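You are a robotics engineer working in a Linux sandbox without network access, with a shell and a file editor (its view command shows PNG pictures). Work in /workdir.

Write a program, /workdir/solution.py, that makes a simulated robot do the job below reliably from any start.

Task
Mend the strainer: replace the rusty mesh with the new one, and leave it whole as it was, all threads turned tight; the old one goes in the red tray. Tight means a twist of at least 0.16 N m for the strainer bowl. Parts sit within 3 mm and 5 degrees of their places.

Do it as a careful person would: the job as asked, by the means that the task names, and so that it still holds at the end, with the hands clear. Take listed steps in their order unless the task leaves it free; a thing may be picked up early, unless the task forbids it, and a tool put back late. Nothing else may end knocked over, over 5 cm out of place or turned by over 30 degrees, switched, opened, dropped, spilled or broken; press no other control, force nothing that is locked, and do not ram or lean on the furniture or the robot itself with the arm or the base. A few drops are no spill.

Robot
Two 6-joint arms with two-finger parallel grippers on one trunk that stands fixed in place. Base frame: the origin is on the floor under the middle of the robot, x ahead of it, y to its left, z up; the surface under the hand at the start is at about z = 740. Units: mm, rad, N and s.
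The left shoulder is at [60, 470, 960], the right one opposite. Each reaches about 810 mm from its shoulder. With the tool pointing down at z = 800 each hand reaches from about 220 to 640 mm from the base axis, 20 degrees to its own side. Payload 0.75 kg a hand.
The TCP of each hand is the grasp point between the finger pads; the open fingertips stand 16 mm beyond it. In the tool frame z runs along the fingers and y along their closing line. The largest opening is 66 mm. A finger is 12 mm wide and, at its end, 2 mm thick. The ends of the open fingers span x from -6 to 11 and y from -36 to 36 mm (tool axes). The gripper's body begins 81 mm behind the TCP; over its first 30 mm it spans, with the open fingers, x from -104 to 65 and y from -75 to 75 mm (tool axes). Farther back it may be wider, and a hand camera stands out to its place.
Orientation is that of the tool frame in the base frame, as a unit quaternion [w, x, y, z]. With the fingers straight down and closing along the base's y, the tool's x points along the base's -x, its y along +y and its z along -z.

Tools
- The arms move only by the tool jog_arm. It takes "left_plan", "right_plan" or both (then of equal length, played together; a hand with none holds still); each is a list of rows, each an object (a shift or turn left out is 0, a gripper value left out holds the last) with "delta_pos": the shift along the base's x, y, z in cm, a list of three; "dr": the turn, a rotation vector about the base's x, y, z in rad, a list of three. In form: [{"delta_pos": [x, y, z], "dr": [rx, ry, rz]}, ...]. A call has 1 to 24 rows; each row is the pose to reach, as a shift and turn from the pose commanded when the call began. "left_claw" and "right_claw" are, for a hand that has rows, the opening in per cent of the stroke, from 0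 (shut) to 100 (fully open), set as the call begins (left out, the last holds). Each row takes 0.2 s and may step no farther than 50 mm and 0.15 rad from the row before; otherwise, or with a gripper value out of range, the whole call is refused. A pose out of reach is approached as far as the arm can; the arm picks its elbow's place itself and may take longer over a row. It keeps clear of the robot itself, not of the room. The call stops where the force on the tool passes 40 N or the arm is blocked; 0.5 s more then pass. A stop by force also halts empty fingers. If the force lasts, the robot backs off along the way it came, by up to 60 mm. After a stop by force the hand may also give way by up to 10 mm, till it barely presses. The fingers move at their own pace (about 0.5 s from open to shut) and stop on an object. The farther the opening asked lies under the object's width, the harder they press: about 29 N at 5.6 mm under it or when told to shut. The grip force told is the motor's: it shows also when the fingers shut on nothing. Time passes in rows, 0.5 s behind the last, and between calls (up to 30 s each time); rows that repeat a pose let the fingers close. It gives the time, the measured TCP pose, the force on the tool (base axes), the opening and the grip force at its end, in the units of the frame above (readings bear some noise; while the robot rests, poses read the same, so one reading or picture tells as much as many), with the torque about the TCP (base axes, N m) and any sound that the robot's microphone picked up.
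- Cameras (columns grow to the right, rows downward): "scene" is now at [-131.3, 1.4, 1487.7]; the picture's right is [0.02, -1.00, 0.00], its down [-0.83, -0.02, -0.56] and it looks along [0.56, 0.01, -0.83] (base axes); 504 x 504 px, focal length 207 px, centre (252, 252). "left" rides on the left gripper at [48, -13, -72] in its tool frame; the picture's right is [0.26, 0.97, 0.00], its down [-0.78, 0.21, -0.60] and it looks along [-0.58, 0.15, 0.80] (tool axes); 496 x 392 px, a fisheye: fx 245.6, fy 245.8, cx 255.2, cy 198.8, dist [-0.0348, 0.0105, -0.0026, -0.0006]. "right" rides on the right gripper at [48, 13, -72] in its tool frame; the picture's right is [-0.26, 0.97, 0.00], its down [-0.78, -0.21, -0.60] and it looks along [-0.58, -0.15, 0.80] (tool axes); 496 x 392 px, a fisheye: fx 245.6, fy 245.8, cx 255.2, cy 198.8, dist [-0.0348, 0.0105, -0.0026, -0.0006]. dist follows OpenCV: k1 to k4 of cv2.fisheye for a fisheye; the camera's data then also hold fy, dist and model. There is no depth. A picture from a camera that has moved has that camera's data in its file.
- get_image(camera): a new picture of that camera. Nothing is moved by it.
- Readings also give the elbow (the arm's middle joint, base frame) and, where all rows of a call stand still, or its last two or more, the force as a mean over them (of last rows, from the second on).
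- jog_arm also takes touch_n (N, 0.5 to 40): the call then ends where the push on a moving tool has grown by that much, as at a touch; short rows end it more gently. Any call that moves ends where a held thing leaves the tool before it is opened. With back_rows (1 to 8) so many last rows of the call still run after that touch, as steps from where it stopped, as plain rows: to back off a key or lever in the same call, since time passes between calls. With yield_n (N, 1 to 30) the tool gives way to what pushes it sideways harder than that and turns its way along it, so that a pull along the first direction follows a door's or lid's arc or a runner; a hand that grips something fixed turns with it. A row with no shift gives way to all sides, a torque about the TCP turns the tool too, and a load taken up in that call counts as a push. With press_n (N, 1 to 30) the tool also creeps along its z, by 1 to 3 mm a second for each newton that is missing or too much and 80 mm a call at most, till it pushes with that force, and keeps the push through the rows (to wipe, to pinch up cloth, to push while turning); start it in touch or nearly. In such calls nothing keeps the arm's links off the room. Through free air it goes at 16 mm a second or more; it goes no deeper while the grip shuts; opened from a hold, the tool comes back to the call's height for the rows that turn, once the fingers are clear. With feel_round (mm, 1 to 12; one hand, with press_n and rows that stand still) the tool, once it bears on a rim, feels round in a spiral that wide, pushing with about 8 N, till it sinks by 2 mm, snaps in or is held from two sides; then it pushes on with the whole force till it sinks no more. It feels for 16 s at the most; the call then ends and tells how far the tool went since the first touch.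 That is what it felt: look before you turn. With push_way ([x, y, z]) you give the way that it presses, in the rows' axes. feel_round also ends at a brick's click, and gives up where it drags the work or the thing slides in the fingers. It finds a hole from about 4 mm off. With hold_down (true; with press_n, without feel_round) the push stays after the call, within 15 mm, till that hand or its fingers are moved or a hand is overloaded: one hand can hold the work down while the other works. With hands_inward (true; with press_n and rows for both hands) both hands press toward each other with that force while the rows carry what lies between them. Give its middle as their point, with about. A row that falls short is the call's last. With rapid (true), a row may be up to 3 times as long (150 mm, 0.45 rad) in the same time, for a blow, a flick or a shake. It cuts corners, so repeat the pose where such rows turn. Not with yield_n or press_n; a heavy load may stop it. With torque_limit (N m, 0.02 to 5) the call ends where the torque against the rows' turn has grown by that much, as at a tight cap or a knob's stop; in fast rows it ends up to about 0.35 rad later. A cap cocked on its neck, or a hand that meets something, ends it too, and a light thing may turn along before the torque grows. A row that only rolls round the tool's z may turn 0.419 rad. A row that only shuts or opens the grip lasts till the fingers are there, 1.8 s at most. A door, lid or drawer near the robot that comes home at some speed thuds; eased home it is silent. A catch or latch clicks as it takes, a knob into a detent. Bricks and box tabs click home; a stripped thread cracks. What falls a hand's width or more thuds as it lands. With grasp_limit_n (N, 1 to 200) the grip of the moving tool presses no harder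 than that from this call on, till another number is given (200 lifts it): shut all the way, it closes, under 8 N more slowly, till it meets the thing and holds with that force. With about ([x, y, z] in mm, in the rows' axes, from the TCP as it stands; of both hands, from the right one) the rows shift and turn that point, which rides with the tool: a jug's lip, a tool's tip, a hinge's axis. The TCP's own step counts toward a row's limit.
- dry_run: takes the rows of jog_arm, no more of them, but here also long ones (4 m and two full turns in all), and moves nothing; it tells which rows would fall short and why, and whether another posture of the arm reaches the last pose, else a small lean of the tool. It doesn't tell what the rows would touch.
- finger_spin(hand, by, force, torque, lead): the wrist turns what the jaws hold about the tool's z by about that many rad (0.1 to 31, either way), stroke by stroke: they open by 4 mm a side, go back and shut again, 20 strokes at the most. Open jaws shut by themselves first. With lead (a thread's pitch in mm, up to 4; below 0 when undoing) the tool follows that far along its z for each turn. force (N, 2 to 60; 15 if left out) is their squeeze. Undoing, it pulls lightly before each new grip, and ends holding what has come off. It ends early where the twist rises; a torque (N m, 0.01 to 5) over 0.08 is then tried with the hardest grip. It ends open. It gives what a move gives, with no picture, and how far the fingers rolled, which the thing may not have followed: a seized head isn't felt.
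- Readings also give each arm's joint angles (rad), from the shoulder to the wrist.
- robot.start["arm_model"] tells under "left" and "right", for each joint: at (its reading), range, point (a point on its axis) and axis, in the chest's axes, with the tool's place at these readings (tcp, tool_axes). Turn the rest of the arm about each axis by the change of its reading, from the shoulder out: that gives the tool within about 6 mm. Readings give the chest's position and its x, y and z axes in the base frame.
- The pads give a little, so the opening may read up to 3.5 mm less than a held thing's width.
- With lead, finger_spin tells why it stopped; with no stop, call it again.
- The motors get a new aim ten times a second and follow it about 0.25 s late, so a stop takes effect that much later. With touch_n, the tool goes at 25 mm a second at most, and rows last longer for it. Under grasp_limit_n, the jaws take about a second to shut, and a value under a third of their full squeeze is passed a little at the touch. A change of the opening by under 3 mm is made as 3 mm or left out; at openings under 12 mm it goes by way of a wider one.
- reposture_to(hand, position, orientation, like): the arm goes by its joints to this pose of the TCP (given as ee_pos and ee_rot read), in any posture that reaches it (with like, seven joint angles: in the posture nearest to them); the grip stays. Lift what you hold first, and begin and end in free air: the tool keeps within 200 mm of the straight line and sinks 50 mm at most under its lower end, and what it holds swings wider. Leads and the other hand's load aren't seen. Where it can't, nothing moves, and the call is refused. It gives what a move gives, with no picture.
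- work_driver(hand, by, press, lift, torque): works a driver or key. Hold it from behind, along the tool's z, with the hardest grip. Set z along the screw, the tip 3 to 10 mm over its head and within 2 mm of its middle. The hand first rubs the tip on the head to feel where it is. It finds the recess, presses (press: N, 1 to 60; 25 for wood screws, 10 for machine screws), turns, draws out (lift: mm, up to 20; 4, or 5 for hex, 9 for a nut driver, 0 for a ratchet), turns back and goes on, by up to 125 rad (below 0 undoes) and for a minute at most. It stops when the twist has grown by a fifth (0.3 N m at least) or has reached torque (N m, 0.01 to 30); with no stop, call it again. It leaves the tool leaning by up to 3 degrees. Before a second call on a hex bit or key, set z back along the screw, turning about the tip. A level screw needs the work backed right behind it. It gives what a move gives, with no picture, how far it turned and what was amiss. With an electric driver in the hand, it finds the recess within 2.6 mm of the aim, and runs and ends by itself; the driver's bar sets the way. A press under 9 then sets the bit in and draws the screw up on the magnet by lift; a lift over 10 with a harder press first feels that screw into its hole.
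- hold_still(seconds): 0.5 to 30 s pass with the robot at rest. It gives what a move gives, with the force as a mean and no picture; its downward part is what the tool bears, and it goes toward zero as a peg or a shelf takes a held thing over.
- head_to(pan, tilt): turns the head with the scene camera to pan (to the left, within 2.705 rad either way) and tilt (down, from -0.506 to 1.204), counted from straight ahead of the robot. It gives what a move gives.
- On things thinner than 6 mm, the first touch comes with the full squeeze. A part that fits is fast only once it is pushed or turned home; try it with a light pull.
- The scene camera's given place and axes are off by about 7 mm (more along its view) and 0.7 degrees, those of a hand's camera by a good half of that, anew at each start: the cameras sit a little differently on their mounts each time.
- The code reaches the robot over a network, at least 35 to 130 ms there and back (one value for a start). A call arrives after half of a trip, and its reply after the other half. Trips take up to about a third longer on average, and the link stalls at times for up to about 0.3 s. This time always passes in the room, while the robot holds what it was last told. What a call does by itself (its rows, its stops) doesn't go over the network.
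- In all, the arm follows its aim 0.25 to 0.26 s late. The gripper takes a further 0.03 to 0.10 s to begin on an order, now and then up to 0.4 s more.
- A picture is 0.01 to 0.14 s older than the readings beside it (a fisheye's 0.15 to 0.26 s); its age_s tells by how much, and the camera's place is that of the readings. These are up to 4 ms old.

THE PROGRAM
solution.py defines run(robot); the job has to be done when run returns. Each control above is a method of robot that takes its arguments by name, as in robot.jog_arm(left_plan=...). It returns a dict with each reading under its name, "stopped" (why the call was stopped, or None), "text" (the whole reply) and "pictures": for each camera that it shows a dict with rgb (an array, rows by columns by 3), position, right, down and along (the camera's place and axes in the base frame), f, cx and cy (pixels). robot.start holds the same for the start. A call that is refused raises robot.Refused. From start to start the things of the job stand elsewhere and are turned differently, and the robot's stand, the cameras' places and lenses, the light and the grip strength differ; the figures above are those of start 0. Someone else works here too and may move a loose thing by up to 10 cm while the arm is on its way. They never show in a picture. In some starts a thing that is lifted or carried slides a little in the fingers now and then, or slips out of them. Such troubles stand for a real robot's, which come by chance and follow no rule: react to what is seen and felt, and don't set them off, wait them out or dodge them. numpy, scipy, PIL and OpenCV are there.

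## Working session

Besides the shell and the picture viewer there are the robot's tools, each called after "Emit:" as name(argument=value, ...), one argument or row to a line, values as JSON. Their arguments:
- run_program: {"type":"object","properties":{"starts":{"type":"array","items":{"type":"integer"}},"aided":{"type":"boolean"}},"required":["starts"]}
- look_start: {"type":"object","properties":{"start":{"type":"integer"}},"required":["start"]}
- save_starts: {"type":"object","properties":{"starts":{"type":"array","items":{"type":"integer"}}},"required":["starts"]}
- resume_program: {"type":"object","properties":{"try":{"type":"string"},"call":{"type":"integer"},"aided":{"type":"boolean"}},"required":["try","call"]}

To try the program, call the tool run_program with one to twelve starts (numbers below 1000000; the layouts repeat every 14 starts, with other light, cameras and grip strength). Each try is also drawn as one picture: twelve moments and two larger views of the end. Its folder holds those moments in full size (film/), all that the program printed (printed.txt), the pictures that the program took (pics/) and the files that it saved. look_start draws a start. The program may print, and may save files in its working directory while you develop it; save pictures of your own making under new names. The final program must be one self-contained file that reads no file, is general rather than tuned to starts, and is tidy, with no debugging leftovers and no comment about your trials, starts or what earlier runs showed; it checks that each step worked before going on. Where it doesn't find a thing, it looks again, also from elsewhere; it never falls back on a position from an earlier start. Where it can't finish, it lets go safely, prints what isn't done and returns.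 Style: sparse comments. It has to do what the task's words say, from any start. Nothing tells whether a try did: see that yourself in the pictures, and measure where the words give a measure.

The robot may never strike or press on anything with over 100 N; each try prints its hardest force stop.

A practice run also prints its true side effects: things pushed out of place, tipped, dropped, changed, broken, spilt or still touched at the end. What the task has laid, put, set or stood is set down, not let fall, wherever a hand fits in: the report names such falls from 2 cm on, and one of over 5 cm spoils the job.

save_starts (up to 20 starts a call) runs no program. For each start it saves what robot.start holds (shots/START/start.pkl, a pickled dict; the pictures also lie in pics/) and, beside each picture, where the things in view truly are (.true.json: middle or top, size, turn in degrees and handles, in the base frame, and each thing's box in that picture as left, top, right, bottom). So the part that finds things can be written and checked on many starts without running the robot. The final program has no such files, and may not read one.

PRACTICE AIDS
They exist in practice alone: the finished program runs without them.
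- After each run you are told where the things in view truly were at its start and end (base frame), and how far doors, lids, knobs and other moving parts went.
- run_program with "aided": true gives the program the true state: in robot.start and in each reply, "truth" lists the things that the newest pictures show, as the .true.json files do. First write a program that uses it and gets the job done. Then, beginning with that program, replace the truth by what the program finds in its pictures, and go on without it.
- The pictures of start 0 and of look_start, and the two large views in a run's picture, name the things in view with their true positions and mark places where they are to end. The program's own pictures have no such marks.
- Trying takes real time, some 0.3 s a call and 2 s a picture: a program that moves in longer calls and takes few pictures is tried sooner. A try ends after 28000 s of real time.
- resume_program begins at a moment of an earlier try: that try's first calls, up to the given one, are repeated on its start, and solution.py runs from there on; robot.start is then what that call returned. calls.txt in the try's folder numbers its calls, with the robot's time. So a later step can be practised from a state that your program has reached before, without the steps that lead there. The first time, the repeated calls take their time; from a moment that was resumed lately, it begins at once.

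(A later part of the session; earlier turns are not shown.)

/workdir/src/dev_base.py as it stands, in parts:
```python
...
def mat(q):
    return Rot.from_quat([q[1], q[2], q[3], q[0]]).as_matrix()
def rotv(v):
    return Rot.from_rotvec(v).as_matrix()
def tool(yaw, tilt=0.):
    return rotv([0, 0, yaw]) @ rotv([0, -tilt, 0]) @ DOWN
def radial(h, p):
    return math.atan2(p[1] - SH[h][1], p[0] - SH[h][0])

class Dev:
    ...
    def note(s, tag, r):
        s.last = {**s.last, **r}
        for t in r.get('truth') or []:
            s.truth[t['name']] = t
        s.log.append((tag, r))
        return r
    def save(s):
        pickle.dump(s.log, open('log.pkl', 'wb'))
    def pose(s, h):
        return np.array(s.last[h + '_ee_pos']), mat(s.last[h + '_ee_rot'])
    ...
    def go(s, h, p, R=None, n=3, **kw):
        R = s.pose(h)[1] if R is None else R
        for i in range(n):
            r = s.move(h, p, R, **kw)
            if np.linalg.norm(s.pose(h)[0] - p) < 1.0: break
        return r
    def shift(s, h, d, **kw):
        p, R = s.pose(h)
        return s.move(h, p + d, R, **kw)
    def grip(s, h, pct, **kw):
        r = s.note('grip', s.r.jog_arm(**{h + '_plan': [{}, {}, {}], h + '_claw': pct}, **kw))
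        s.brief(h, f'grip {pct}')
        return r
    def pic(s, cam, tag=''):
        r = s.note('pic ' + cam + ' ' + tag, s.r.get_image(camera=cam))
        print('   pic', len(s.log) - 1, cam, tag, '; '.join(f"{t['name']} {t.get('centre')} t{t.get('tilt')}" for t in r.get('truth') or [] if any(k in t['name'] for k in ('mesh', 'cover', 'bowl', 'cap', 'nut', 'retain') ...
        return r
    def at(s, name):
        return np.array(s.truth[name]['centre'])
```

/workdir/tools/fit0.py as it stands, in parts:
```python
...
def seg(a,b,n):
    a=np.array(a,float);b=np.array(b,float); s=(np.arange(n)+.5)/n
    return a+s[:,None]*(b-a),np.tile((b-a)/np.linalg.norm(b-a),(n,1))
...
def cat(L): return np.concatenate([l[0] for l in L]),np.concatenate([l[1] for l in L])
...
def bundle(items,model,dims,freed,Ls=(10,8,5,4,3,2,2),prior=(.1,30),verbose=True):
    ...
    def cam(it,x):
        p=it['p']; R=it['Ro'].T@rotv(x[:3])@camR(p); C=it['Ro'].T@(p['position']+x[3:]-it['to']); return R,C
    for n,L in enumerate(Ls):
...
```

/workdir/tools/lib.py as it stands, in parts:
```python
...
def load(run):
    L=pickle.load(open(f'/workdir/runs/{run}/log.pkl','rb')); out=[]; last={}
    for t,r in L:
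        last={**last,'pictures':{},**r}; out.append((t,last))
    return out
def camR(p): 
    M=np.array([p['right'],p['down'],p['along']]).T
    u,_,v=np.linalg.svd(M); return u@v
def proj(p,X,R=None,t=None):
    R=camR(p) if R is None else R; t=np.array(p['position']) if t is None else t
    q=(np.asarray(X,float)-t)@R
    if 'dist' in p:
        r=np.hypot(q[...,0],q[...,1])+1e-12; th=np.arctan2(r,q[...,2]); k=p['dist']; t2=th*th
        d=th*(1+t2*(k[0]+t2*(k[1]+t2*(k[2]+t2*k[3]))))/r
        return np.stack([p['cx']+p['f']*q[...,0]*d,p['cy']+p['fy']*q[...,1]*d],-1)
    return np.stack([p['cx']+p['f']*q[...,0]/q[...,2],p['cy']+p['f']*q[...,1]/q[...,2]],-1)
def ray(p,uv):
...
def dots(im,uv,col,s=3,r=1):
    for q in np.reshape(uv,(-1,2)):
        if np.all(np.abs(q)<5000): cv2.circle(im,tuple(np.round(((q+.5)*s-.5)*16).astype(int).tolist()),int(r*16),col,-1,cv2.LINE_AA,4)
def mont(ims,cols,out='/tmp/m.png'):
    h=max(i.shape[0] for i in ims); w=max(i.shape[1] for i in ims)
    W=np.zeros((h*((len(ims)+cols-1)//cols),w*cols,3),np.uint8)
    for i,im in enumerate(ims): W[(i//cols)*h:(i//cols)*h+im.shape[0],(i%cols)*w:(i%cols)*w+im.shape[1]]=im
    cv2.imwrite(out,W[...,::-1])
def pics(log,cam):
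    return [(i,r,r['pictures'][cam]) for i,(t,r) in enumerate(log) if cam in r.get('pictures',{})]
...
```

View /tmp/m.png

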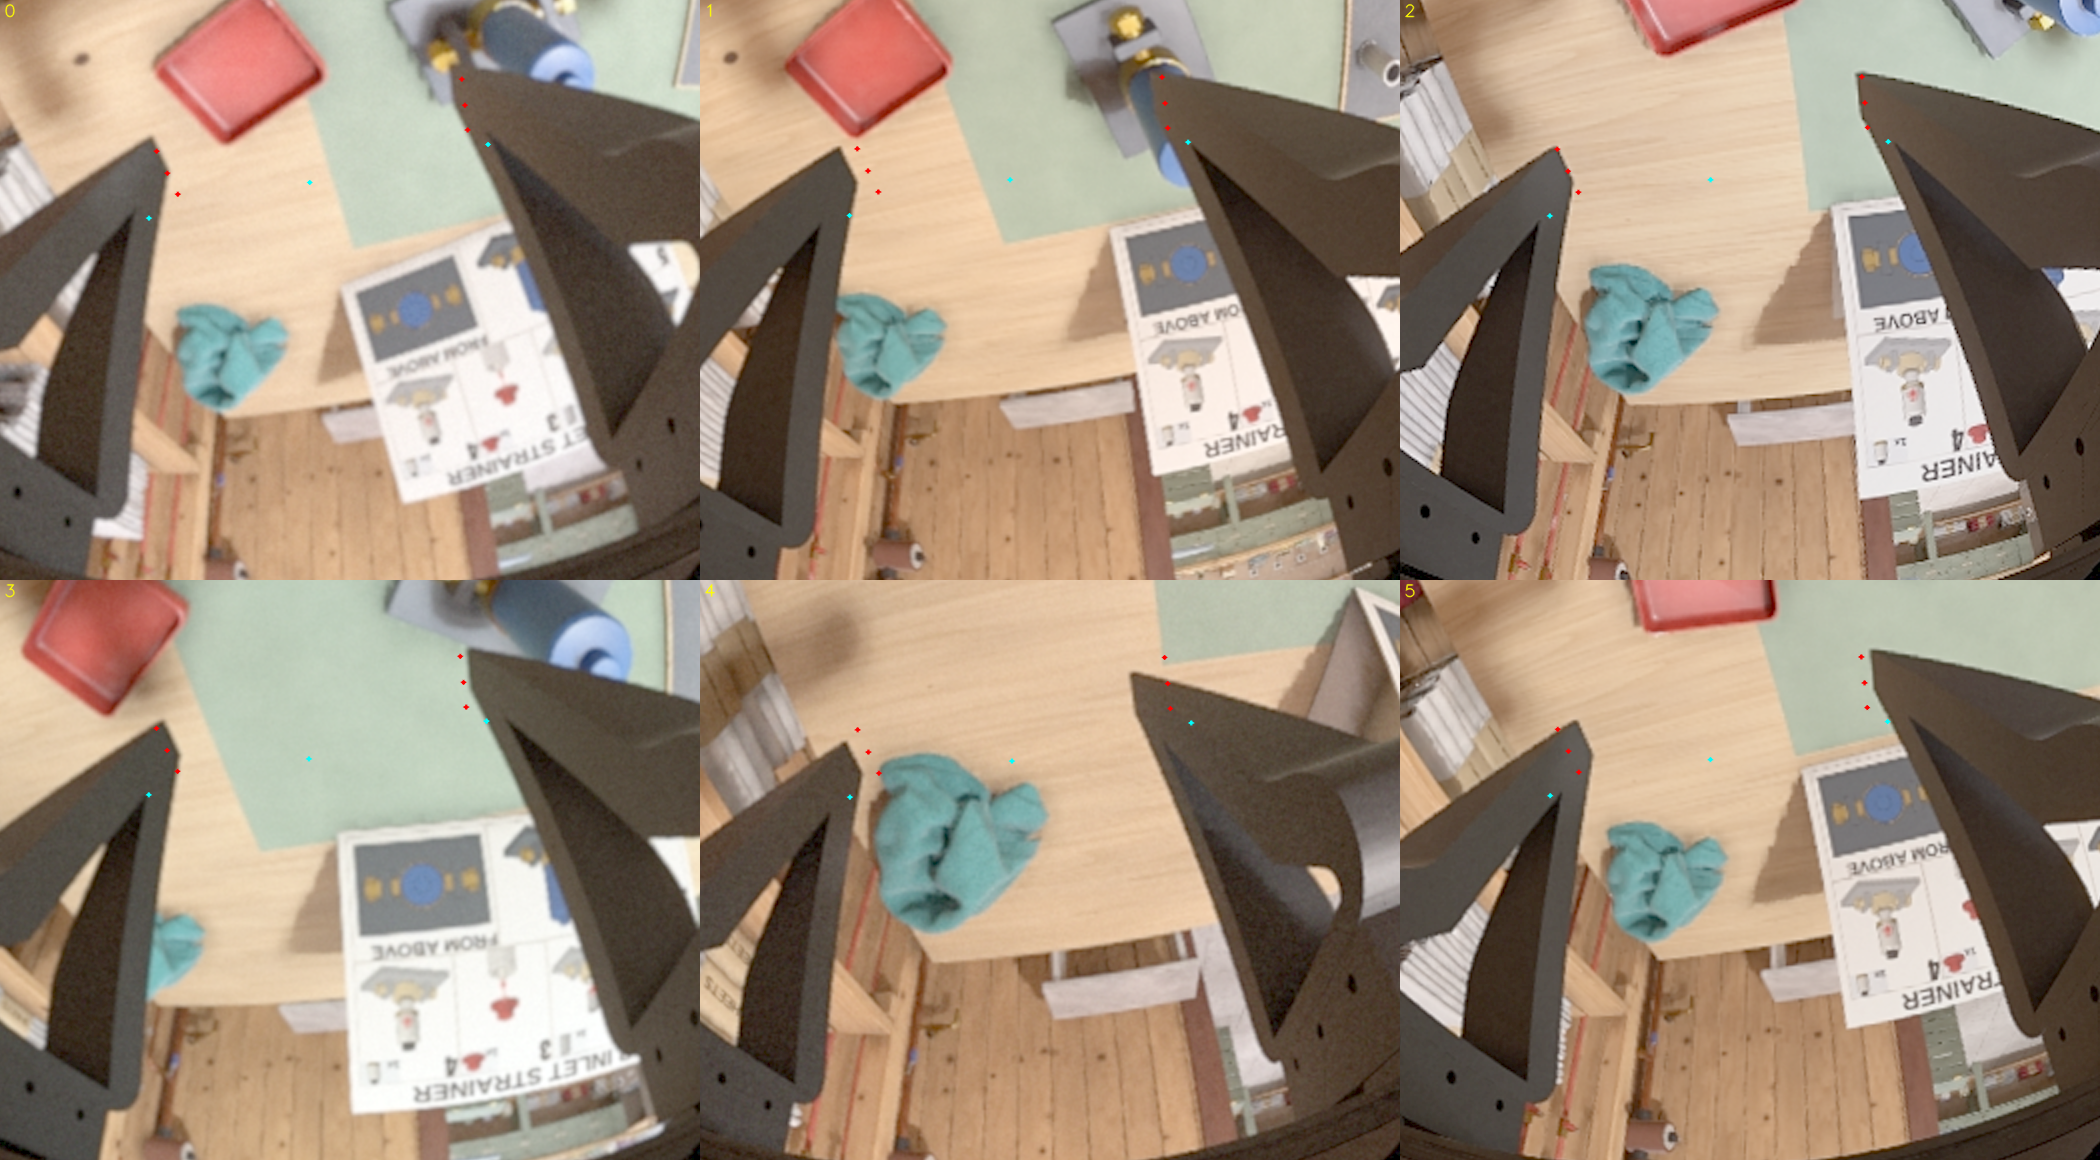

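```bash
cd /workdir; cat > tools/fing.py <<'E'
from fit0 import *
import os
NOM={}
def nominal():
    acc={'left':[], 'right':[]}
    for s in os.listdir('/workdir/shots'):
        d=pickle.load(open(f'/workdir/shots/{s}/start.pkl','rb'))
        for h in acc:
            p=d['pictures'][h]; Rt=mat(d[h+'_ee_rot']); acc[h].append((Rt.T@camR(p),Rt.T@(p['position']-d[h+'_ee_pos'])))
    for h in acc:
        NOM[h]=(Rot.from_matrix([a for a,b in acc[h]]).mean().as_matrix(),np.mean([b for a,b in acc[h]],0))
nominal()
def fmodel(v,w):
    xa,ya,xb,xc,yc,zc,xd,yd,zd=v
    L=[];out=[]
    for s in (-1,1):
        A=np.array([xa,s*(w/2+ya),16]);B=np.array([xb,s*w/2,16]);C=np.array([xc,s*(w/2+yc),zc]);D=np.array([xd,s*(w/2+yd),zd])
        L+= [seg(A+.2*(B-A),A+.8*(B-A),8),seg(B+.04*(C-B),C,24),seg(D,A+.05*(D-A),16)]
        out+=[s]*48
    return (*cat(L),np.array(out))
def ffit(items,v,Ls,free_from=99):
    v=np.array(v,float)
    def uvs(it,x,v,d=0):
        P,T,s=fmodel(v,it['w']); R0,t0=NOM[it['h']]; return proj(it['p'],P+d*T,R0@rotv(x[:3]),t0+x[3:]),s
    for n,L in enumerate(Ls):
        for it in items:
            p=it['p']; uv,s=uvs(it,it['x'],v); t=uvs(it,it['x'],v,.1)[0]-uv; t/=np.linalg.norm(t,axis=1,keepdims=True); nr=np.stack([-t[:,1],t[:,0]],1)*s[:,None]
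            img=p.setdefault('_g',cv2.GaussianBlur(p['rgb'].astype(np.float32).max(2),(0,0),.6))
            ss=np.arange(-L-1,L+1.01,.5); q=uv[:,None]+ss[None,:,None]*nr[:,None]
            pr=cv2.remap(img,q[...,0].astype(np.float32),q[...,1].astype(np.float32),cv2.INTER_LINEAR)
            g=pr[:,2:]-pr[:,:-2]; ss=ss[1:-1]; sc=(g/(pr[:,:-2]+10))[:,1:-1]
            j0=sc.argmax(1)+1; i=np.arange(len(j0)); 
            win=np.abs(np.arange(g.shape[1])[None]-j0[:,None])<=3; j=np.clip(np.where(win,g,-1).argmax(1),1,g.shape[1]-2)
            a,b,c=g[i,j-1],g[i,j],g[i,j+1]; off=ss[j]+np.clip(.25*(a-c)/np.minimum(a-2*b+c,-1e-6),-.5,.5)
            k=b>10; it.update(k=k,n=nr[k],q=(uv+off[:,None]*nr)[k],uv=uv)
        fr=[0,1,2,3,4,6,7] if n>=free_from else []
        groups=sorted({it['g'] for it in items},key=str); N=6*len(groups)
        for rep in range(2):
            H=np.zeros((N+len(fr),)*2); g=np.zeros(len(H))
            for it in items:
                f=lambda x,v:((uvs(it,x,v)[0][it['k']]-it['q'])*it['n']).sum(1)
                r=f(it['x'],v); J=[(f(it['x']+1e-4*np.eye(6)[j],v)-r)/1e-4 for j in range(6)]+[(f(it['x'],v+1e-3*np.eye(9)[j])-r)/1e-3 for j in fr]
                J=np.array(J).T; w=1/(1+(r/(.2*L))**2); i=groups.index(it['g']); idx=np.r_[6*i:6*i+6,N:len(H)]
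                H[np.ix_(idx,idx)]+=J.T@(J*w[:,None]); g[idx]+=J.T@(w*r); it['r']=r
            pw=np.array([1/.005]*3+[1/2.5]*3)**2*.5
            for i,gr in enumerate(groups):
                x=[it['x'] for it in items if it['g']==gr][0]; H[range(6*i,6*i+6),range(6*i,6*i+6)]+=pw; g[6*i:6*i+6]+=pw*x
            H[range(N,len(H)),range(N,len(H))]+=.05
            dx=-np.linalg.solve(H,g)
            for it in items: i=groups.index(it['g']); it['x']=it['x']+dx[6*i:6*i+6]
            v[fr]+=dx[N:]
    return v
if __name__=='__main__':
    np.set_printoptions(precision=4,suppress=True,linewidth=150); print(NOM)
    d=pickle.load(open('/workdir/shots/2/start.pkl','rb')); p=d['pictures']['right']; R,t=NOM['right']
    px=lambda X,Y:R@ray(p,[(X-1200)/2-.25,(Y+200)/2-.25])
    for s,pts in ((-1,[(1557,148),(1573,183),(1528,520)]),(1,[(1858,72),(1861,113),(2005,470)])):
        for q in pts: r=px(*q); print(s,t+r*(33*s-t[1])/r[1])
    for s,q in ((-1,(1400,265)),(1,(2100,148))):
        r=px(*q); print([t+r*(z-t[2])/r[2] for z in (0,-15,-30)])
E
cd tools; python3 fing.py
```

```text
{'left': (array([[ 0.2568, -0.7761, -0.576 ],
       [ 0.9665,  0.206 ,  0.1534],
       [-0.0004, -0.5961,  0.8029]]), array([ 48.3374, -13.6981, -72.1929])), 'right': (array([[-0.256 , -0.7761, -0.5763],
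       [ 0.9667, -0.2054, -0.1528],
       [ 0.0002, -0.5962,  0.8028]]), array([ 48.3718,  13.0684, -73.0033]))}
-1 [  6.0405 -33.      16.3487]
-1 [ -3.2965 -33.      15.8703]
-1 [-16.4319 -33.     -55.187 ]
1 [ 6.0941 33.     18.419 ]
1 [-4.7735 33.     20.5628]
1 [ -8.9004  33.     -57.8893]
[array([ -4.2681, -81.375 ,   0.    ]), array([  6.5478, -61.9697, -15.    ]), array([ 17.3638, -42.5644, -30.    ])]
[array([-12.7981,  86.6882,   0.    ]), array([ -0.2295,  71.5615, -15.    ]), array([ 12.3391,  56.4349, -30.    ])]
```

```bash
cd /workdir; cat > /tmp/a.py <<'E'
import sys; sys.path.insert(0,'/workdir/tools')
from fing import *
import fing
np.set_printoptions(precision=2,suppress=True,linewidth=150)
items=[]
for s in sorted(map(int,os.listdir('shots'))):
    d=pickle.load(open(f'shots/{s}/start.pkl','rb'))
    for h in ('left','right'): items.append(dict(p=d['pictures'][h],h=h,w=66,g=(s,h),x=np.zeros(6)))
v=[5.5,0.5,-4.5,-10,0,-45,9,22,-10]
def coarse(it,v):
    P,T,s=fmodel(v,it['w']); R0,t0=NOM[it['h']]; p=it['p']
    img=np.log(cv2.GaussianBlur(p['rgb'].astype(np.float32).max(2),(0,0),1)+10)
    uv=proj(p,P,R0,t0); t=proj(p,P+.1*T,R0,t0)-uv; t/=np.linalg.norm(t,axis=1,keepdims=True); nr=np.stack([-t[:,1],t[:,0]],1)*s[:,None]
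    a=np.arange(-8,8.1,1.); G=np.stack(np.meshgrid(a,a,a),-1).reshape(-1,3)
    U=proj(p,P[None]-G[:,None],R0,t0)
    f=lambda q:cv2.remap(img,q[...,0].astype(np.float32),q[...,1].astype(np.float32),cv2.INTER_LINEAR)
    sc=np.clip(f(U+3*nr)-f(U-3*nr),-.6,.6).mean(1); it['x'][3:]=G[sc.argmax()]; it['sc']=sc.max()
for rep in range(2):
    for it in items: it['x']=np.zeros(6); coarse(it,v)
    v=ffit(items,v,(8,6,5,4,3,3),0); print(v)
log=load('004_start0'); P=pics(log,'right')[12:16]
x0=[it['x'] for it in items if it['g']==(0,'right')][0]
items+=[dict(p=p,h='right',w=r['right_grip_width'],g=(0,'right'),x=x0.copy()) for i,r,p in P[:2]]
v=ffit(items,v,(5,4,3,3,2,2),0); print(v)
for h in NOM:
    X=np.array([it['x'] for it in items if it['h']==h]); print(h,X.mean(0)*[57.3,57.3,57.3,1,1,1],X.std(0)*[57.3,57.3,57.3,1,1,1])
print(np.array([np.median(np.abs(it['r'])) for it in items]),np.array([it['sc'] for it in items[:-2]]),items[-1]['x']*[57.3,57.3,57.3,1,1,1])
ims=[]
for k in (0,9,-2,-1):
    it=items[k]; im=(255*(up(it['p'],2)/255.)**.55).astype(np.uint8); dots(im,it['uv'],(255,0,0),2,1.2); dots(im,it['q'],(255,255,0),2,.8); ims.append(im[220:720,200:900])
mont(ims,2)
E
rm /tmp/m.png; python3 /tmp/a.py
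```

```text
[  8.13   0.13  -2.12 -23.21   5.59 -45.    13.06  12.31 -10.  ]
[  8.18   0.13  -2.06 -23.16   5.59 -45.    13.12  12.26 -10.  ]
[  8.17   0.14  -2.06 -23.35   5.68 -45.    13.02  12.57 -10.  ]
left [-0.04  0.11 -0.07 -0.46  0.77 -0.61] [0.14 0.12 0.24 3.09 2.45 3.38]
right [ 0.03  0.01  0.15  0.45 -0.08 -1.53] [0.16 0.19 0.18 3.78 2.87 3.86]
[0.08 0.14 0.12 0.1  0.12 0.11 0.15 0.16 0.1  0.1  0.1  0.15 0.13 0.12 0.11 0.2  0.16 0.13 0.11 0.1  0.1  0.1  0.13 0.09 0.1  0.11 0.11 0.15 0.12
 0.14 0.12 0.1  0.11 0.11 0.14 0.12 0.1  0.21 0.1  0.11 0.13 0.11 0.19 0.12 0.11 0.12 0.14 0.12 0.12 0.09 0.15 0.29 0.12 0.12 0.14 0.12 0.09 0.16
 0.09 0.1  0.11 0.19] [0.59 0.56 0.59 0.52 0.59 0.6  0.57 0.6  0.57 0.6  0.6  0.59 0.55 0.59 0.59 0.58 0.58 0.6  0.58 0.49 0.52 0.6  0.57 0.6  0.6  0.6  0.58 0.58 0.58
 0.53 0.57 0.53 0.59 0.6  0.6  0.58 0.59 0.54 0.55 0.6  0.57 0.6  0.5  0.55 0.57 0.54 0.59 0.58 0.6  0.59 0.6  0.46 0.58 0.6  0.57 0.54 0.58 0.51
 0.6  0.59] [-0.07  0.11  0.17  0.38  1.48 -4.05]
```

View /tmp/m.png

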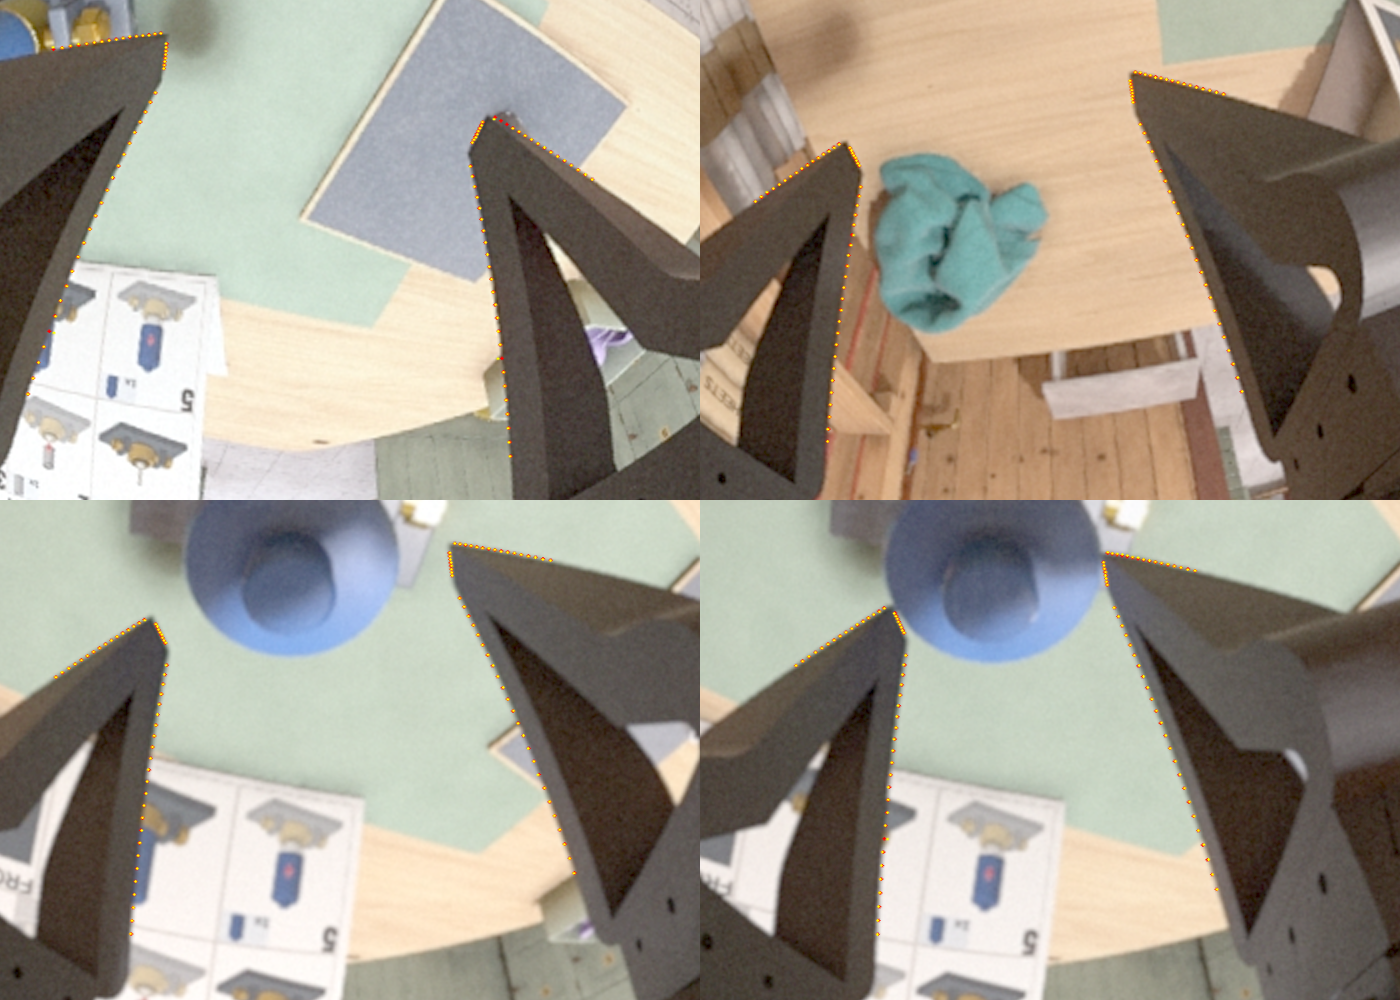

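```bash
cd /workdir
cat > src/exp2.py <<'E'
def run(robot):
    d = Dev(robot)
    try:
        body(d)
    finally:
        d.save()

Z = np.array([0, 0, 1.])
u = lambda a: np.array([math.cos(a), math.sin(a), 0])
EP = np.array([-2.2, 4.2, 3]); ER = rotv(np.radians([1.9, -0.3, -0.8]))
def T(yaw, t): return ER.T @ tool(yaw, t)

def body(d):
    c = d.at('strainer cover'); ax = np.array([c[0], c[1], 0.])
    y1 = radial('left', c)
    d.go('left', ax + 930 * Z - 170 * u(y1), tool(y1, 0.7), n=1)
    y0 = radial('right', c)
    d.go('right', ax + 960 * Z - 40 * u(y0), T(y0, .3), n=1)
    for name, v in (('z', Z), ('rad', u(y0)), ('tan', u(y0 + math.pi / 2))):
        out = []
        for s in (2, 2, 2, 2, 2, -2, -2, -2, -2, -2, 0, 0, 0.5, 0.5, -0.5, -0.5):
            p0 = d.pose('right')[0]
            r = d.note('step', d.r.jog_arm(right_plan=[{'delta_pos': list(v * s / 10)}]))
            q = d.pose('right')[0] - p0
            out.append(f"{s}:({q@u(y0):.1f},{q@u(y0+math.pi/2):.1f},{q[2]:.1f}|{np.array(r['right_ft_force'])@u(y0):.0f},{r['right_ft_force'][2]:.0f})")
        print(name, ' '.join(out))
    R = T(y0, .3); tip = R @ np.array([3, 0, 16.])
    g = ax + 904 * Z - EP - R @ np.array([3, 0, 13.])
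    d.go('right', g + 25 * Z, R); d.pic('right')
    d.go('right', g + 2 * Z, R, step=10); d.pic('right'); d.pic('left')
    d.grip('right', 0); d.pic('right'); d.pic('left')
    for i in range(4):
        d.shift('right', 28 * Z, step=8); d.pic('left')
    d.pic('right')
    P = np.array([580, -250, 0.]); y2 = radial('right', P); R = T(y2, .3)
    g2 = P + (904 - 58) * Z - EP - R @ np.array([3, 0, 13.])
    d.go('right', g2 + 160 * Z, R, n=1); d.pic('left')
    d.go('right', g2 + 20 * Z, R); d.pic('right')
    r = d.shift('right', -30 * Z, step=4, touch_n=4); print(r['text']); d.pic('right')
    d.grip('right', 70); d.shift('right', 50 * Z); d.pic('right')
    d.grip('right', 100)
    for t, back, up in [(0, 30, 950), (0.3, 40, 930), (0.6, 70, 900), (0.9, 100, 860), (0.3, 0, 940)]:
        d.go('right', ax - back * u(y0) + up * Z, T(y0, t), n=1); d.pic('right')
    print(d.truth['strainer bowl'] if 'strainer bowl' in d.truth else d.truth)
E
cat src/dev_base.py src/exp2.py > solution.py
```

```text
(no output)
```

Emit:
run_program(
  starts=[0],
  aided=true,
)

```text
start 0: the program ran to its end; ended at 71 s after 92 calls; force stops 0; side effects: none; picture: runs/005_start0/film.png
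truly, at the start (base frame, mm): strainer head middle [438.0, -96.0, 799.0], turned -75.0 degrees; new mesh middle [422.0, 277.0, 774.0], turned 112.0 degrees; strainer cover middle [438.0, -96.0, 856.0], turned -75.0 degrees; scrap top [426.0, -339.0, 744.0], turned -69.0 degrees; strainer board middle [460.0, 268.0, 744.0], turned -100.0 degrees; red tray middle [426.0, -339.0, 755.0], turned -69.0 degrees
truly, at the end (base frame, mm): strainer head middle [435.0, -96.0, 799.0], turned -73.0 degrees; new mesh middle [422.0, 277.0, 774.0], turned 112.0 degrees; mesh keeper middle [435.0, -96.0, 859.0], turned -73.0 degrees; strainer bowl middle [435.0, -96.0, 845.0], turned -73.0 degrees; strainer cover middle [586.0, -249.0, 798.0], turned -96.0 degrees; rusty mesh middle [435.0, -96.0, 824.0], turned -74.0 degrees; scrap top [426.0, -339.0, 744.0], turned -69.0 degrees; red tray middle [426.0, -339.0, 755.0], turned -69.0 degrees; strainer board middle [460.0, 268.0, 744.0], turned -100.0 degrees; leaflet middle [798.0, -93.0, 873.0], turned -78.0 degrees
 far along as the tool got
   pic 78 right  new mesh [422.0, 277.0, 774.0] t0; mesh keeper [435.0, -96.0, 859.0] t0; strainer bowl [435.0, -96.0, 845.0] t0; strainer cover [584.0, -250.0, 812.0] t3; rusty mesh [435.0, -96.0, 824.0] t0
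61.0 grip 70 right p[581.3, -254.8, 872.3] F[-7.6, -4.2, -1.1] M[0.05, -0.25, 0.03] w46.4 f0.1 
61.9 move [581.3, -254.8, 922.3] right p[581.2, -254.6, 908.1] F[2.2, 1.0, -6.2] M[-0.01, -0.24, 0.0] w46.4 f0.1 
   pic 81 right  new mesh [422.0, 277.0, 774.0] t0; mesh keeper [435.0, -96.0, 859.0] t0; strainer bowl [435.0, -96.0, 845.0] t0; strainer cover [586.0, -249.0, 798.0] t0; rusty mesh [435.0, -96.0, 824.0] t0
63.8 grip 100 right p[581.5, -254.4, 908.4] F[6.1, 3.0, 1.1] M[-0.05, 0.28, 0.0] w66.0 f0.1 
65.9 move [416.7, -117.1, 950.0] right p[417.0, -114.6, 967.8] F[-7.3, -7.1, -2.7] M[0.11, -0.15, 0.02] w66.0 f0.0 
   pic 84 right  new mesh [422.0, 277.0, 774.0] t0; mesh keeper [435.0, -96.0, 859.0] t0; strainer bowl [435.0, -96.0, 845.0] t0; strainer cover [586.0, -249.0, 798.0] t0; rusty mesh [435.0, -96.0, 824.0] t0
67.1 move [409.6, -124.1, 930.0] right p[410.7, -123.4, 923.0] F[9.9, 10.0, -2.2] M[-0.1, 0.02, 0.0] w66.0 f0.0 
   pic 86 right  new mesh [422.0, 277.0, 774.0] t0; mesh keeper [435.0, -96.0, 859.0] t0; strainer bowl [435.0, -96.0, 845.0] t0; strainer cover [586.0, -249.0, 798.0] t0; rusty mesh [435.0, -96.0, 824.0] t0
68.4 move [388.2, -145.2, 900.0] right p[389.1, -146.3, 902.2] F[7.2, 6.8, -3.2] M[-0.01, 0.08, -0.05] w66.0 f0.1 
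   pic 88 right  new mesh [422.0, 277.0, 774.0] t0; mesh keeper [435.0, -96.0, 859.0] t0; strainer bowl [435.0, -96.0, 845.0] t0; strainer cover [586.0, -249.0, 798.0] t0; rusty mesh [435.0, -96.0, 824.0] t0
69.8 move [366.9, -166.3, 860.0] right p[367.7, -164.9, 871.7] F[1.3, 2.0, 4.3] M[-0.17, 0.22, -0.02] w66.0 f0.1 
   pic 90 right  new mesh [422.0, 277.0, 774.0] t0; mesh keeper [435.0, -96.0, 859.0] t0; strainer bowl [435.0, -96.0, 845.0] t0; strainer cover [586.0, -249.0, 798.0] t0; rusty mesh [435.0, -96.0, 824.0] t0
71.4 move [438.0, -96.0, 940.0] right p[435.9, -99.2, 932.8] F[-7.7, -8.0, -0.5] M[0.03, -0.01, 0.03] w66.0 f0.0 
   pic 92 right  new mesh [422.0, 277.0, 774.0] t0; mesh keeper [435.0, -96.0, 859.0] t0; strainer bowl [435.0, -96.0, 845.0] t0; strainer cover [586.0, -249.0, 798.0] t0; rusty mesh [435.0, -96.0, 824.0] t0
{'name': 'strainer bowl', 'centre': [435.0, -96.0, 845.0], 'size': [50.0, 50.0, 93.0], 'yaw': -73.0, 'tilt': 0, 'foot_top_z': [798.0, 891.0]}
```

```bash
cd /workdir; r=$(ls -d runs/* | tail -1); echo $r; cut -c1-620 $r/printed.txt | sed 's/new mesh \[[^]]*\] t0;//' | head -42
```

```text
runs/005_start0
2.6 move [343.6, 45.4, 930.0] left p[341.9, 44.6, 928.8] F[2.8, -6.5, 1.9] M[0.25, 0.07, -0.05] w66.0 f0.2 
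4.6 move [409.6, -124.1, 960.0] right p[405.9, -130.1, 956.5] F[-7.5, -7.4, -2.1] M[-0.19, 0.09, 0.0] w66.0 f0.1 
z 2:(2.5,0.3,2.5|-12,-2) 2:(0.3,0.0,1.3|-11,-2) 2:(0.1,-0.1,1.4|-11,-2) 2:(0.1,0.0,1.4|-10,-2) 2:(-0.5,0.2,0.3|-8,-3) -2:(0.0,0.0,0.1|-5,-2) -2:(1.1,0.1,0.1|-2,1) -2:(1.0,0.0,0.4|2,3) -2:(0.6,0.0,-0.1|-1,2) -2:(0.3,0.1,-1.3|2,4) 0:(0.0,0.0,0.0|0,5) 0:(0.0,0.0,0.0|2,4) 0.5:(0.0,0.0,0.0|1,5) 0.5:(0.0,0.0,0.0|-3,2) -0.5:(0.0,0.0,-0.2|0,4) -0.5:(0.0,0.0,0.0|0,4)
rad 2:(0.1,-0.1,-3.4|-8,-1) 2:(1.2,-0.1,-1.9|-12,-2) 2:(1.4,0.1,0.2|-11,-3) 2:(3.0,0.2,0.0|-13,-2) 2:(1.3,-0.2,0.0|-12,-3) -2:(0.0,0.0,0.0|-4,-1) -2:(-0.9,0.2,-1.4|7,2) -2:(-1.6,-0.0,-2.7|10,2) -2:(-2.3,-0.2,-3.2|14,0) -2:(-2.5,-0.0,-1.4|15,-0) 0:(0.0,0.0,0.0|14,-1) 0:(0.0,0.0,0.0|16,-0) 0.5:(0.0,0.0,0.0|7,-2) 0.5:(0.0,0.0,0.0|7,-3) -0.5:(0.0,0.0,0.0|7,-2) -0.5:(0.0,0.0,0.0|8,-4)
tan 2:(-0.0,1.8,-0.1|11,-1) 2:(-0.2,2.3,0.0|11,-2) 2:(0.1,1.7,0.6|15,-0) 2:(-0.1,2.2,0.4|11,-1) 2:(-0.1,2.5,-0.2|12,-1) -2:(0.1,0.1,0.0|11,-1) -2:(0.0,-0.7,0.0|12,-2) -2:(-0.1,-3.3,0.1|11,-1) -2:(0.2,-1.2,0.0|10,-0) -2:(0.0,-2.7,-0.1|11,-0) 0:(-0.1,0.1,0.0|11,-1) 0:(0.0,0.0,0.0|10,-0) 0.5:(0.0,0.0,0.0|11,-1) 0.5:(-0.1,-0.1,-0.1|15,-0) -0.5:(0.0,0.0,0.0|11,-2) -0.5:(0.0,0.0,0.0|11,-1)
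41.9 move [439.6, -100.5, 939.3] right p[436.4, -103.1, 946.5] F[-9.8, -9.2, -0.6] M[0.08, 0.01, -0.01] w66.0 f0.1 
42.7 move [439.6, -100.5, 939.3] right p[441.1, -101.1, 939.7] F[-8.7, -9.1, -2.6] M[0.14, -0.04, -0.04] w66.0 f0.1 
43.4 move [439.6, -100.5, 939.3] right p[441.1, -100.7, 939.2] F[-8.9, -8.4, -1.6] M[0.12, -0.18, -0.05] w66.0 f0.1 
   pic 54 right   strainer cover [438.0, -96.0, 856.0] t0
44.6 move [439.6, -100.5, 916.3] right p[441.8, -99.0, 921.7] F[2.0, 1.7, 4.7] M[-0.22, 0.09, -0.01] w66.0 f0.1 
45.4 move [439.6, -100.5, 916.3] right p[439.6, -100.2, 916.3] F[2.2, 2.1, 3.9] M[-0.23, 0.11, 0.05] w66.0 f0.0 
   pic 57 right   strainer cover [438.0, -96.0, 856.0] t0
   pic 58 left   strainer cover [438.0, -96.0, 856.0] t0
47.3 grip 0 right p[439.9, -100.4, 916.4] F[-5.2, -5.2, 0.4] M[0.29, -0.17, 0.0] w20.4 f29.0 
   pic 60 right   strainer cover [438.0, -96.0, 856.0] t0
   pic 61 left   strainer cover [438.0, -96.0, 856.0] t0
48.7 move [439.9, -100.4, 944.4] right p[435.3, -101.7, 923.6] F[1.8, 0.9, -6.8] M[0.16, -0.21, 0.04] w20.4 f28.6 
   pic 63 left   strainer bowl [435.0, -96.0, 845.0] t0; strainer cover [435.0, -97.0, 863.0] t2
50.1 move [435.3, -101.7, 951.6] right p[436.7, -100.3, 949.9] F[1.2, 1.1, -6.5] M[0.12, -0.14, -0.01] w20.4 f28.6 
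   pic 65 left   strainer bowl [435.0, -96.0, 845.0] t0; strainer cover [435.0, -96.0, 889.0] t1; rusty mesh [435.0, -96.0, 824.0] t0
51.6 move [436.7, -100.3, 977.9] right p[437.0, -99.7, 977.4] F[0.8, 1.4, -7.0] M[0.13, -0.11, -0.01] w20.4 f29.3 
   pic 67 left   strainer bowl [435.0, -96.0, 845.0] t0; strainer cover [435.0, -96.0, 917.0] t1; rusty mesh [435.0, -96.0, 824.0] t0
53.0 move [437.0, -99.7, 1005.4] right p[438.1, -98.7, 1006.2] F[1.8, 1.0, -5.6] M[0.16, -0.2, -0.01] w20.4 f28.7 
   pic 69 left   mesh keeper [435.0, -96.0, 859.0] t0; strainer bowl [435.0, -96.0, 845.0] t0; strainer cover [437.0, -94.0, 946.0] t1; rusty mesh [435.0, -96.0, 824.0] t0
   pic 70 right   mesh keeper [435.0, -96.0, 859.0] t0; strainer bowl [435.0, -96.0, 845.0] t0; strainer cover [437.0, -94.0, 946.0] t1; rusty mesh [435.0, -96.0, 824.0] t0
55.3 move [581.4, -254.2, 1016.3] right p[580.3, -254.9, 1031.5] F[-14.7, -7.5, -6.4] M[0.14, -0.18, 0.03] w20.4 f29.4 
   pic 72 left   mesh keeper [435.0, -96.0, 859.0] t0; strainer bowl [435.0, -96.0, 845.0] t0; strainer cover [583.0, -251.0, 971.0] t4; rusty mesh [435.0, -96.0, 824.0] t0
56.9 move [581.4, -254.2, 876.3] right p[582.0, -254.7, 881.9] F[2.3, 1.0, 3.5] M[-0.03, 0.2, -0.04] w20.4 f29.1 
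57.6 move [581.4, -254.2, 876.3] right p[579.7, -256.0, 871.4] F[-13.2, -6.2, -0.4] M[0.05, -0.2, 0.07] w20.4 f29.1 
58.4 move [581.4, -254.2, 876.3] right p[580.9, -254.9, 872.3] F[-2.3, -1.3, 0.5] M[-0.14, 0.22, 0.0] w20.4 f29.3 
   pic 76 right   mesh keeper [435.0, -96.0, 859.0] t0; strainer bowl [435.0, -96.0, 845.0] t0; strainer cover [583.0, -251.0, 811.0] t3; rusty mesh [435.0, -96.0, 824.0] t0
59.6 move [580.9, -254.9, 842.3] right p[582.5, -254.0, 872.8] F[0.0, -0.2, -1.6] M[0.05, -0.22, 0.01] w20.4 f28.5 stopped in row 3 (right hand): the force on the tool changed by as much as was asked; the commanded pose now lies on the row's line, as far along as the tool got
clock: 59.6
left_ee_pos: [342.0, 44.8, 928.5]
left_ee_rot: [0.294, 0.447, 0.828, -0.167]
left_ft_force: [-0.1, 2.6, 0.2]
left_moment: [-0.06, 0.05, 0.03]
left_grip_width: 66.0
left_finger_force: 0.0
left_joint angles: [0.976, 0.232, 0.0, 1.885, 0.066, 0.337, -0.07]
left_elbow: [131.1, 365.2, 1238.0]
right_ee_pos: [582.5, -254.0, 872.8]
```

```bash
cd /workdir; cat > /tmp/a.py <<'E'
import sys; sys.path.insert(0,'/workdir/tools')
from lib import *
log=load('005_start0')
g=lambda i,c:log[i][1]['pictures'][c]
ims=[up(g(i,'right'),2)[0:520,300:750] for i in (60,70,76,84,86,88,90,92)]
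mont(ims,4)
for t in log[-1][1]['truth']: print(t)
E
rm /tmp/m.png; python3 /tmp/a.py
```

```text
{'name': 'strainer head', 'centre': [435.0, -96.0, 799.0], 'size': [170.0, 120.0, 119.0], 'yaw': -73.0, 'tilt': 0, 'foot_top_z': [740.0, 859.0]}
{'name': 'new mesh', 'centre': [422.0, 277.0, 774.0], 'size': [30.0, 30.0, 52.0], 'yaw': 112.0, 'tilt': 0, 'foot_top_z': [748.0, 800.0]}
{'name': 'mesh keeper', 'centre': [435.0, -96.0, 859.0], 'size': [30.0, 30.0, 17.0], 'yaw': -73.0, 'tilt': 0, 'foot_top_z': [850.0, 867.0]}
{'name': 'strainer bowl', 'centre': [435.0, -96.0, 845.0], 'size': [50.0, 50.0, 93.0], 'yaw': -73.0, 'tilt': 0, 'foot_top_z': [798.0, 891.0]}
{'name': 'strainer cover', 'centre': [586.0, -249.0, 798.0], 'size': [58.0, 58.0, 116.0], 'yaw': -96.0, 'tilt': 0, 'foot_top_z': [740.0, 856.0]}
{'name': 'rusty mesh', 'centre': [435.0, -96.0, 824.0], 'size': [30.0, 30.0, 52.0], 'yaw': -74.0, 'tilt': 0, 'foot_top_z': [798.0, 850.0]}
{'name': 'scrap', 'top': [426.0, -339.0, 744.0], 'size': [124.0, 104.0], 'yaw': -69.0}
{'name': 'red tray', 'centre': [426.0, -339.0, 755.0], 'size': [130.0, 110.0, 30.0], 'yaw': -69.0, 'tilt': 0, 'foot_top_z': [740.0, 770.0]}
{'name': 'strainer board', 'centre': [460.0, 268.0, 744.0], 'size': [200.0, 240.0, 8.0], 'yaw': -100.0, 'tilt': 0, 'foot_top_z': [740.0, 748.0]}
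{'name': 'leaflet', 'centre': [798.0, -93.0, 873.0], 'size': [420.0, 193.0, 265.0], 'yaw': -78.0, 'tilt': 0, 'foot_top_z': [740.0, 1005.0]}
```

View /tmp/m.png

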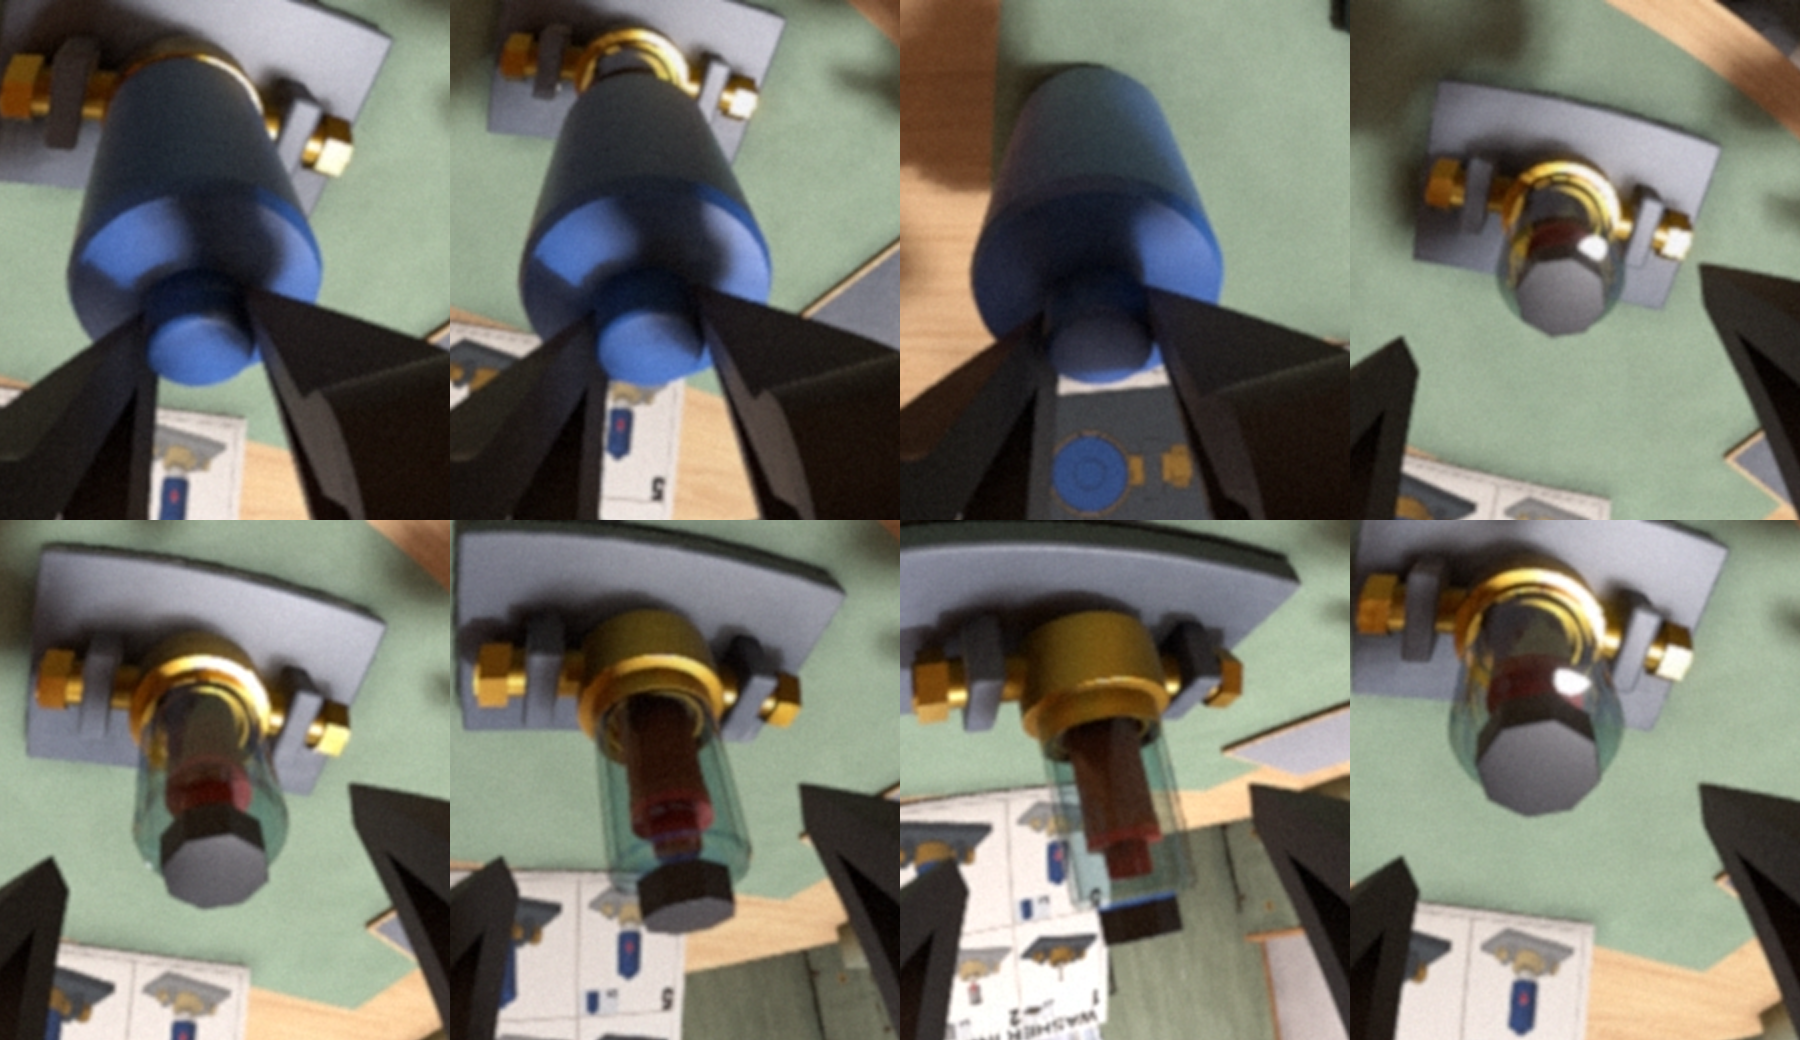

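```bash
cd /workdir
cat > src/exp3.py <<'E'
def run(robot):
    d = Dev(robot)
    try:
        body(d)
    finally:
        d.save()
Z = np.array([0, 0, 1.])
u = lambda a: np.array([math.cos(a), math.sin(a), 0])

def body(d):
    rng = np.random.default_rng(1)
    for h, c, N in (('right', np.array([430, -330, 900.]), 110), ('left', np.array([380, 230, 900.]), 50)):
        P, R = d.pose(h)
        def cmd(p, Rn, step=35, n=None, **kw):
            nonlocal P, R
            dd = p - P; rv = Rot.from_matrix(Rn @ R.T).as_rotvec()
            n = n or int(max(1, np.ceil(np.linalg.norm(dd) / step), np.ceil(np.linalg.norm(rv) / 0.13)))
            rows = [{'delta_pos': list(dd * (i + 1) / n / 10), 'dr': list(rv * (i + 1) / n)} for i in range(n)]
            r = d.r.jog_arm(**{h + '_plan': rows}, **kw); P, R = p, Rn
            r['cmd'] = (h, P.copy(), R.copy(), n, kw); d.note('cmd', r)
            if r['stopped']: print(r['stopped'])
        for i in range(N):
            if i % 10 == 0:
                p = c + rng.uniform(-1, 1, 3) * [90, 60, 50]
                cmd(p, tool(radial(h, p) + rng.uniform(-.3, .3), rng.uniform(0, .6)))
            elif i % 30 == 15:
                cmd(P, R, n=3, **{h + '_claw': 30})
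            elif i % 30 == 17:
                cmd(P, R, n=3, **{h + '_claw': 100})
            elif i % 30 == 25:
                cmd(P, R, n=1, **{h + '_claw': 60})
            else:
                s = rng.choice([1.5, 4, 8])
                cmd(P + rng.normal(size=3) * s, rotv(rng.normal(size=3) * s * .003) @ R, step=rng.choice([3, 10, 30]))
E
cat src/dev_base.py src/exp3.py > solution.py
```

```text
(no output)
```

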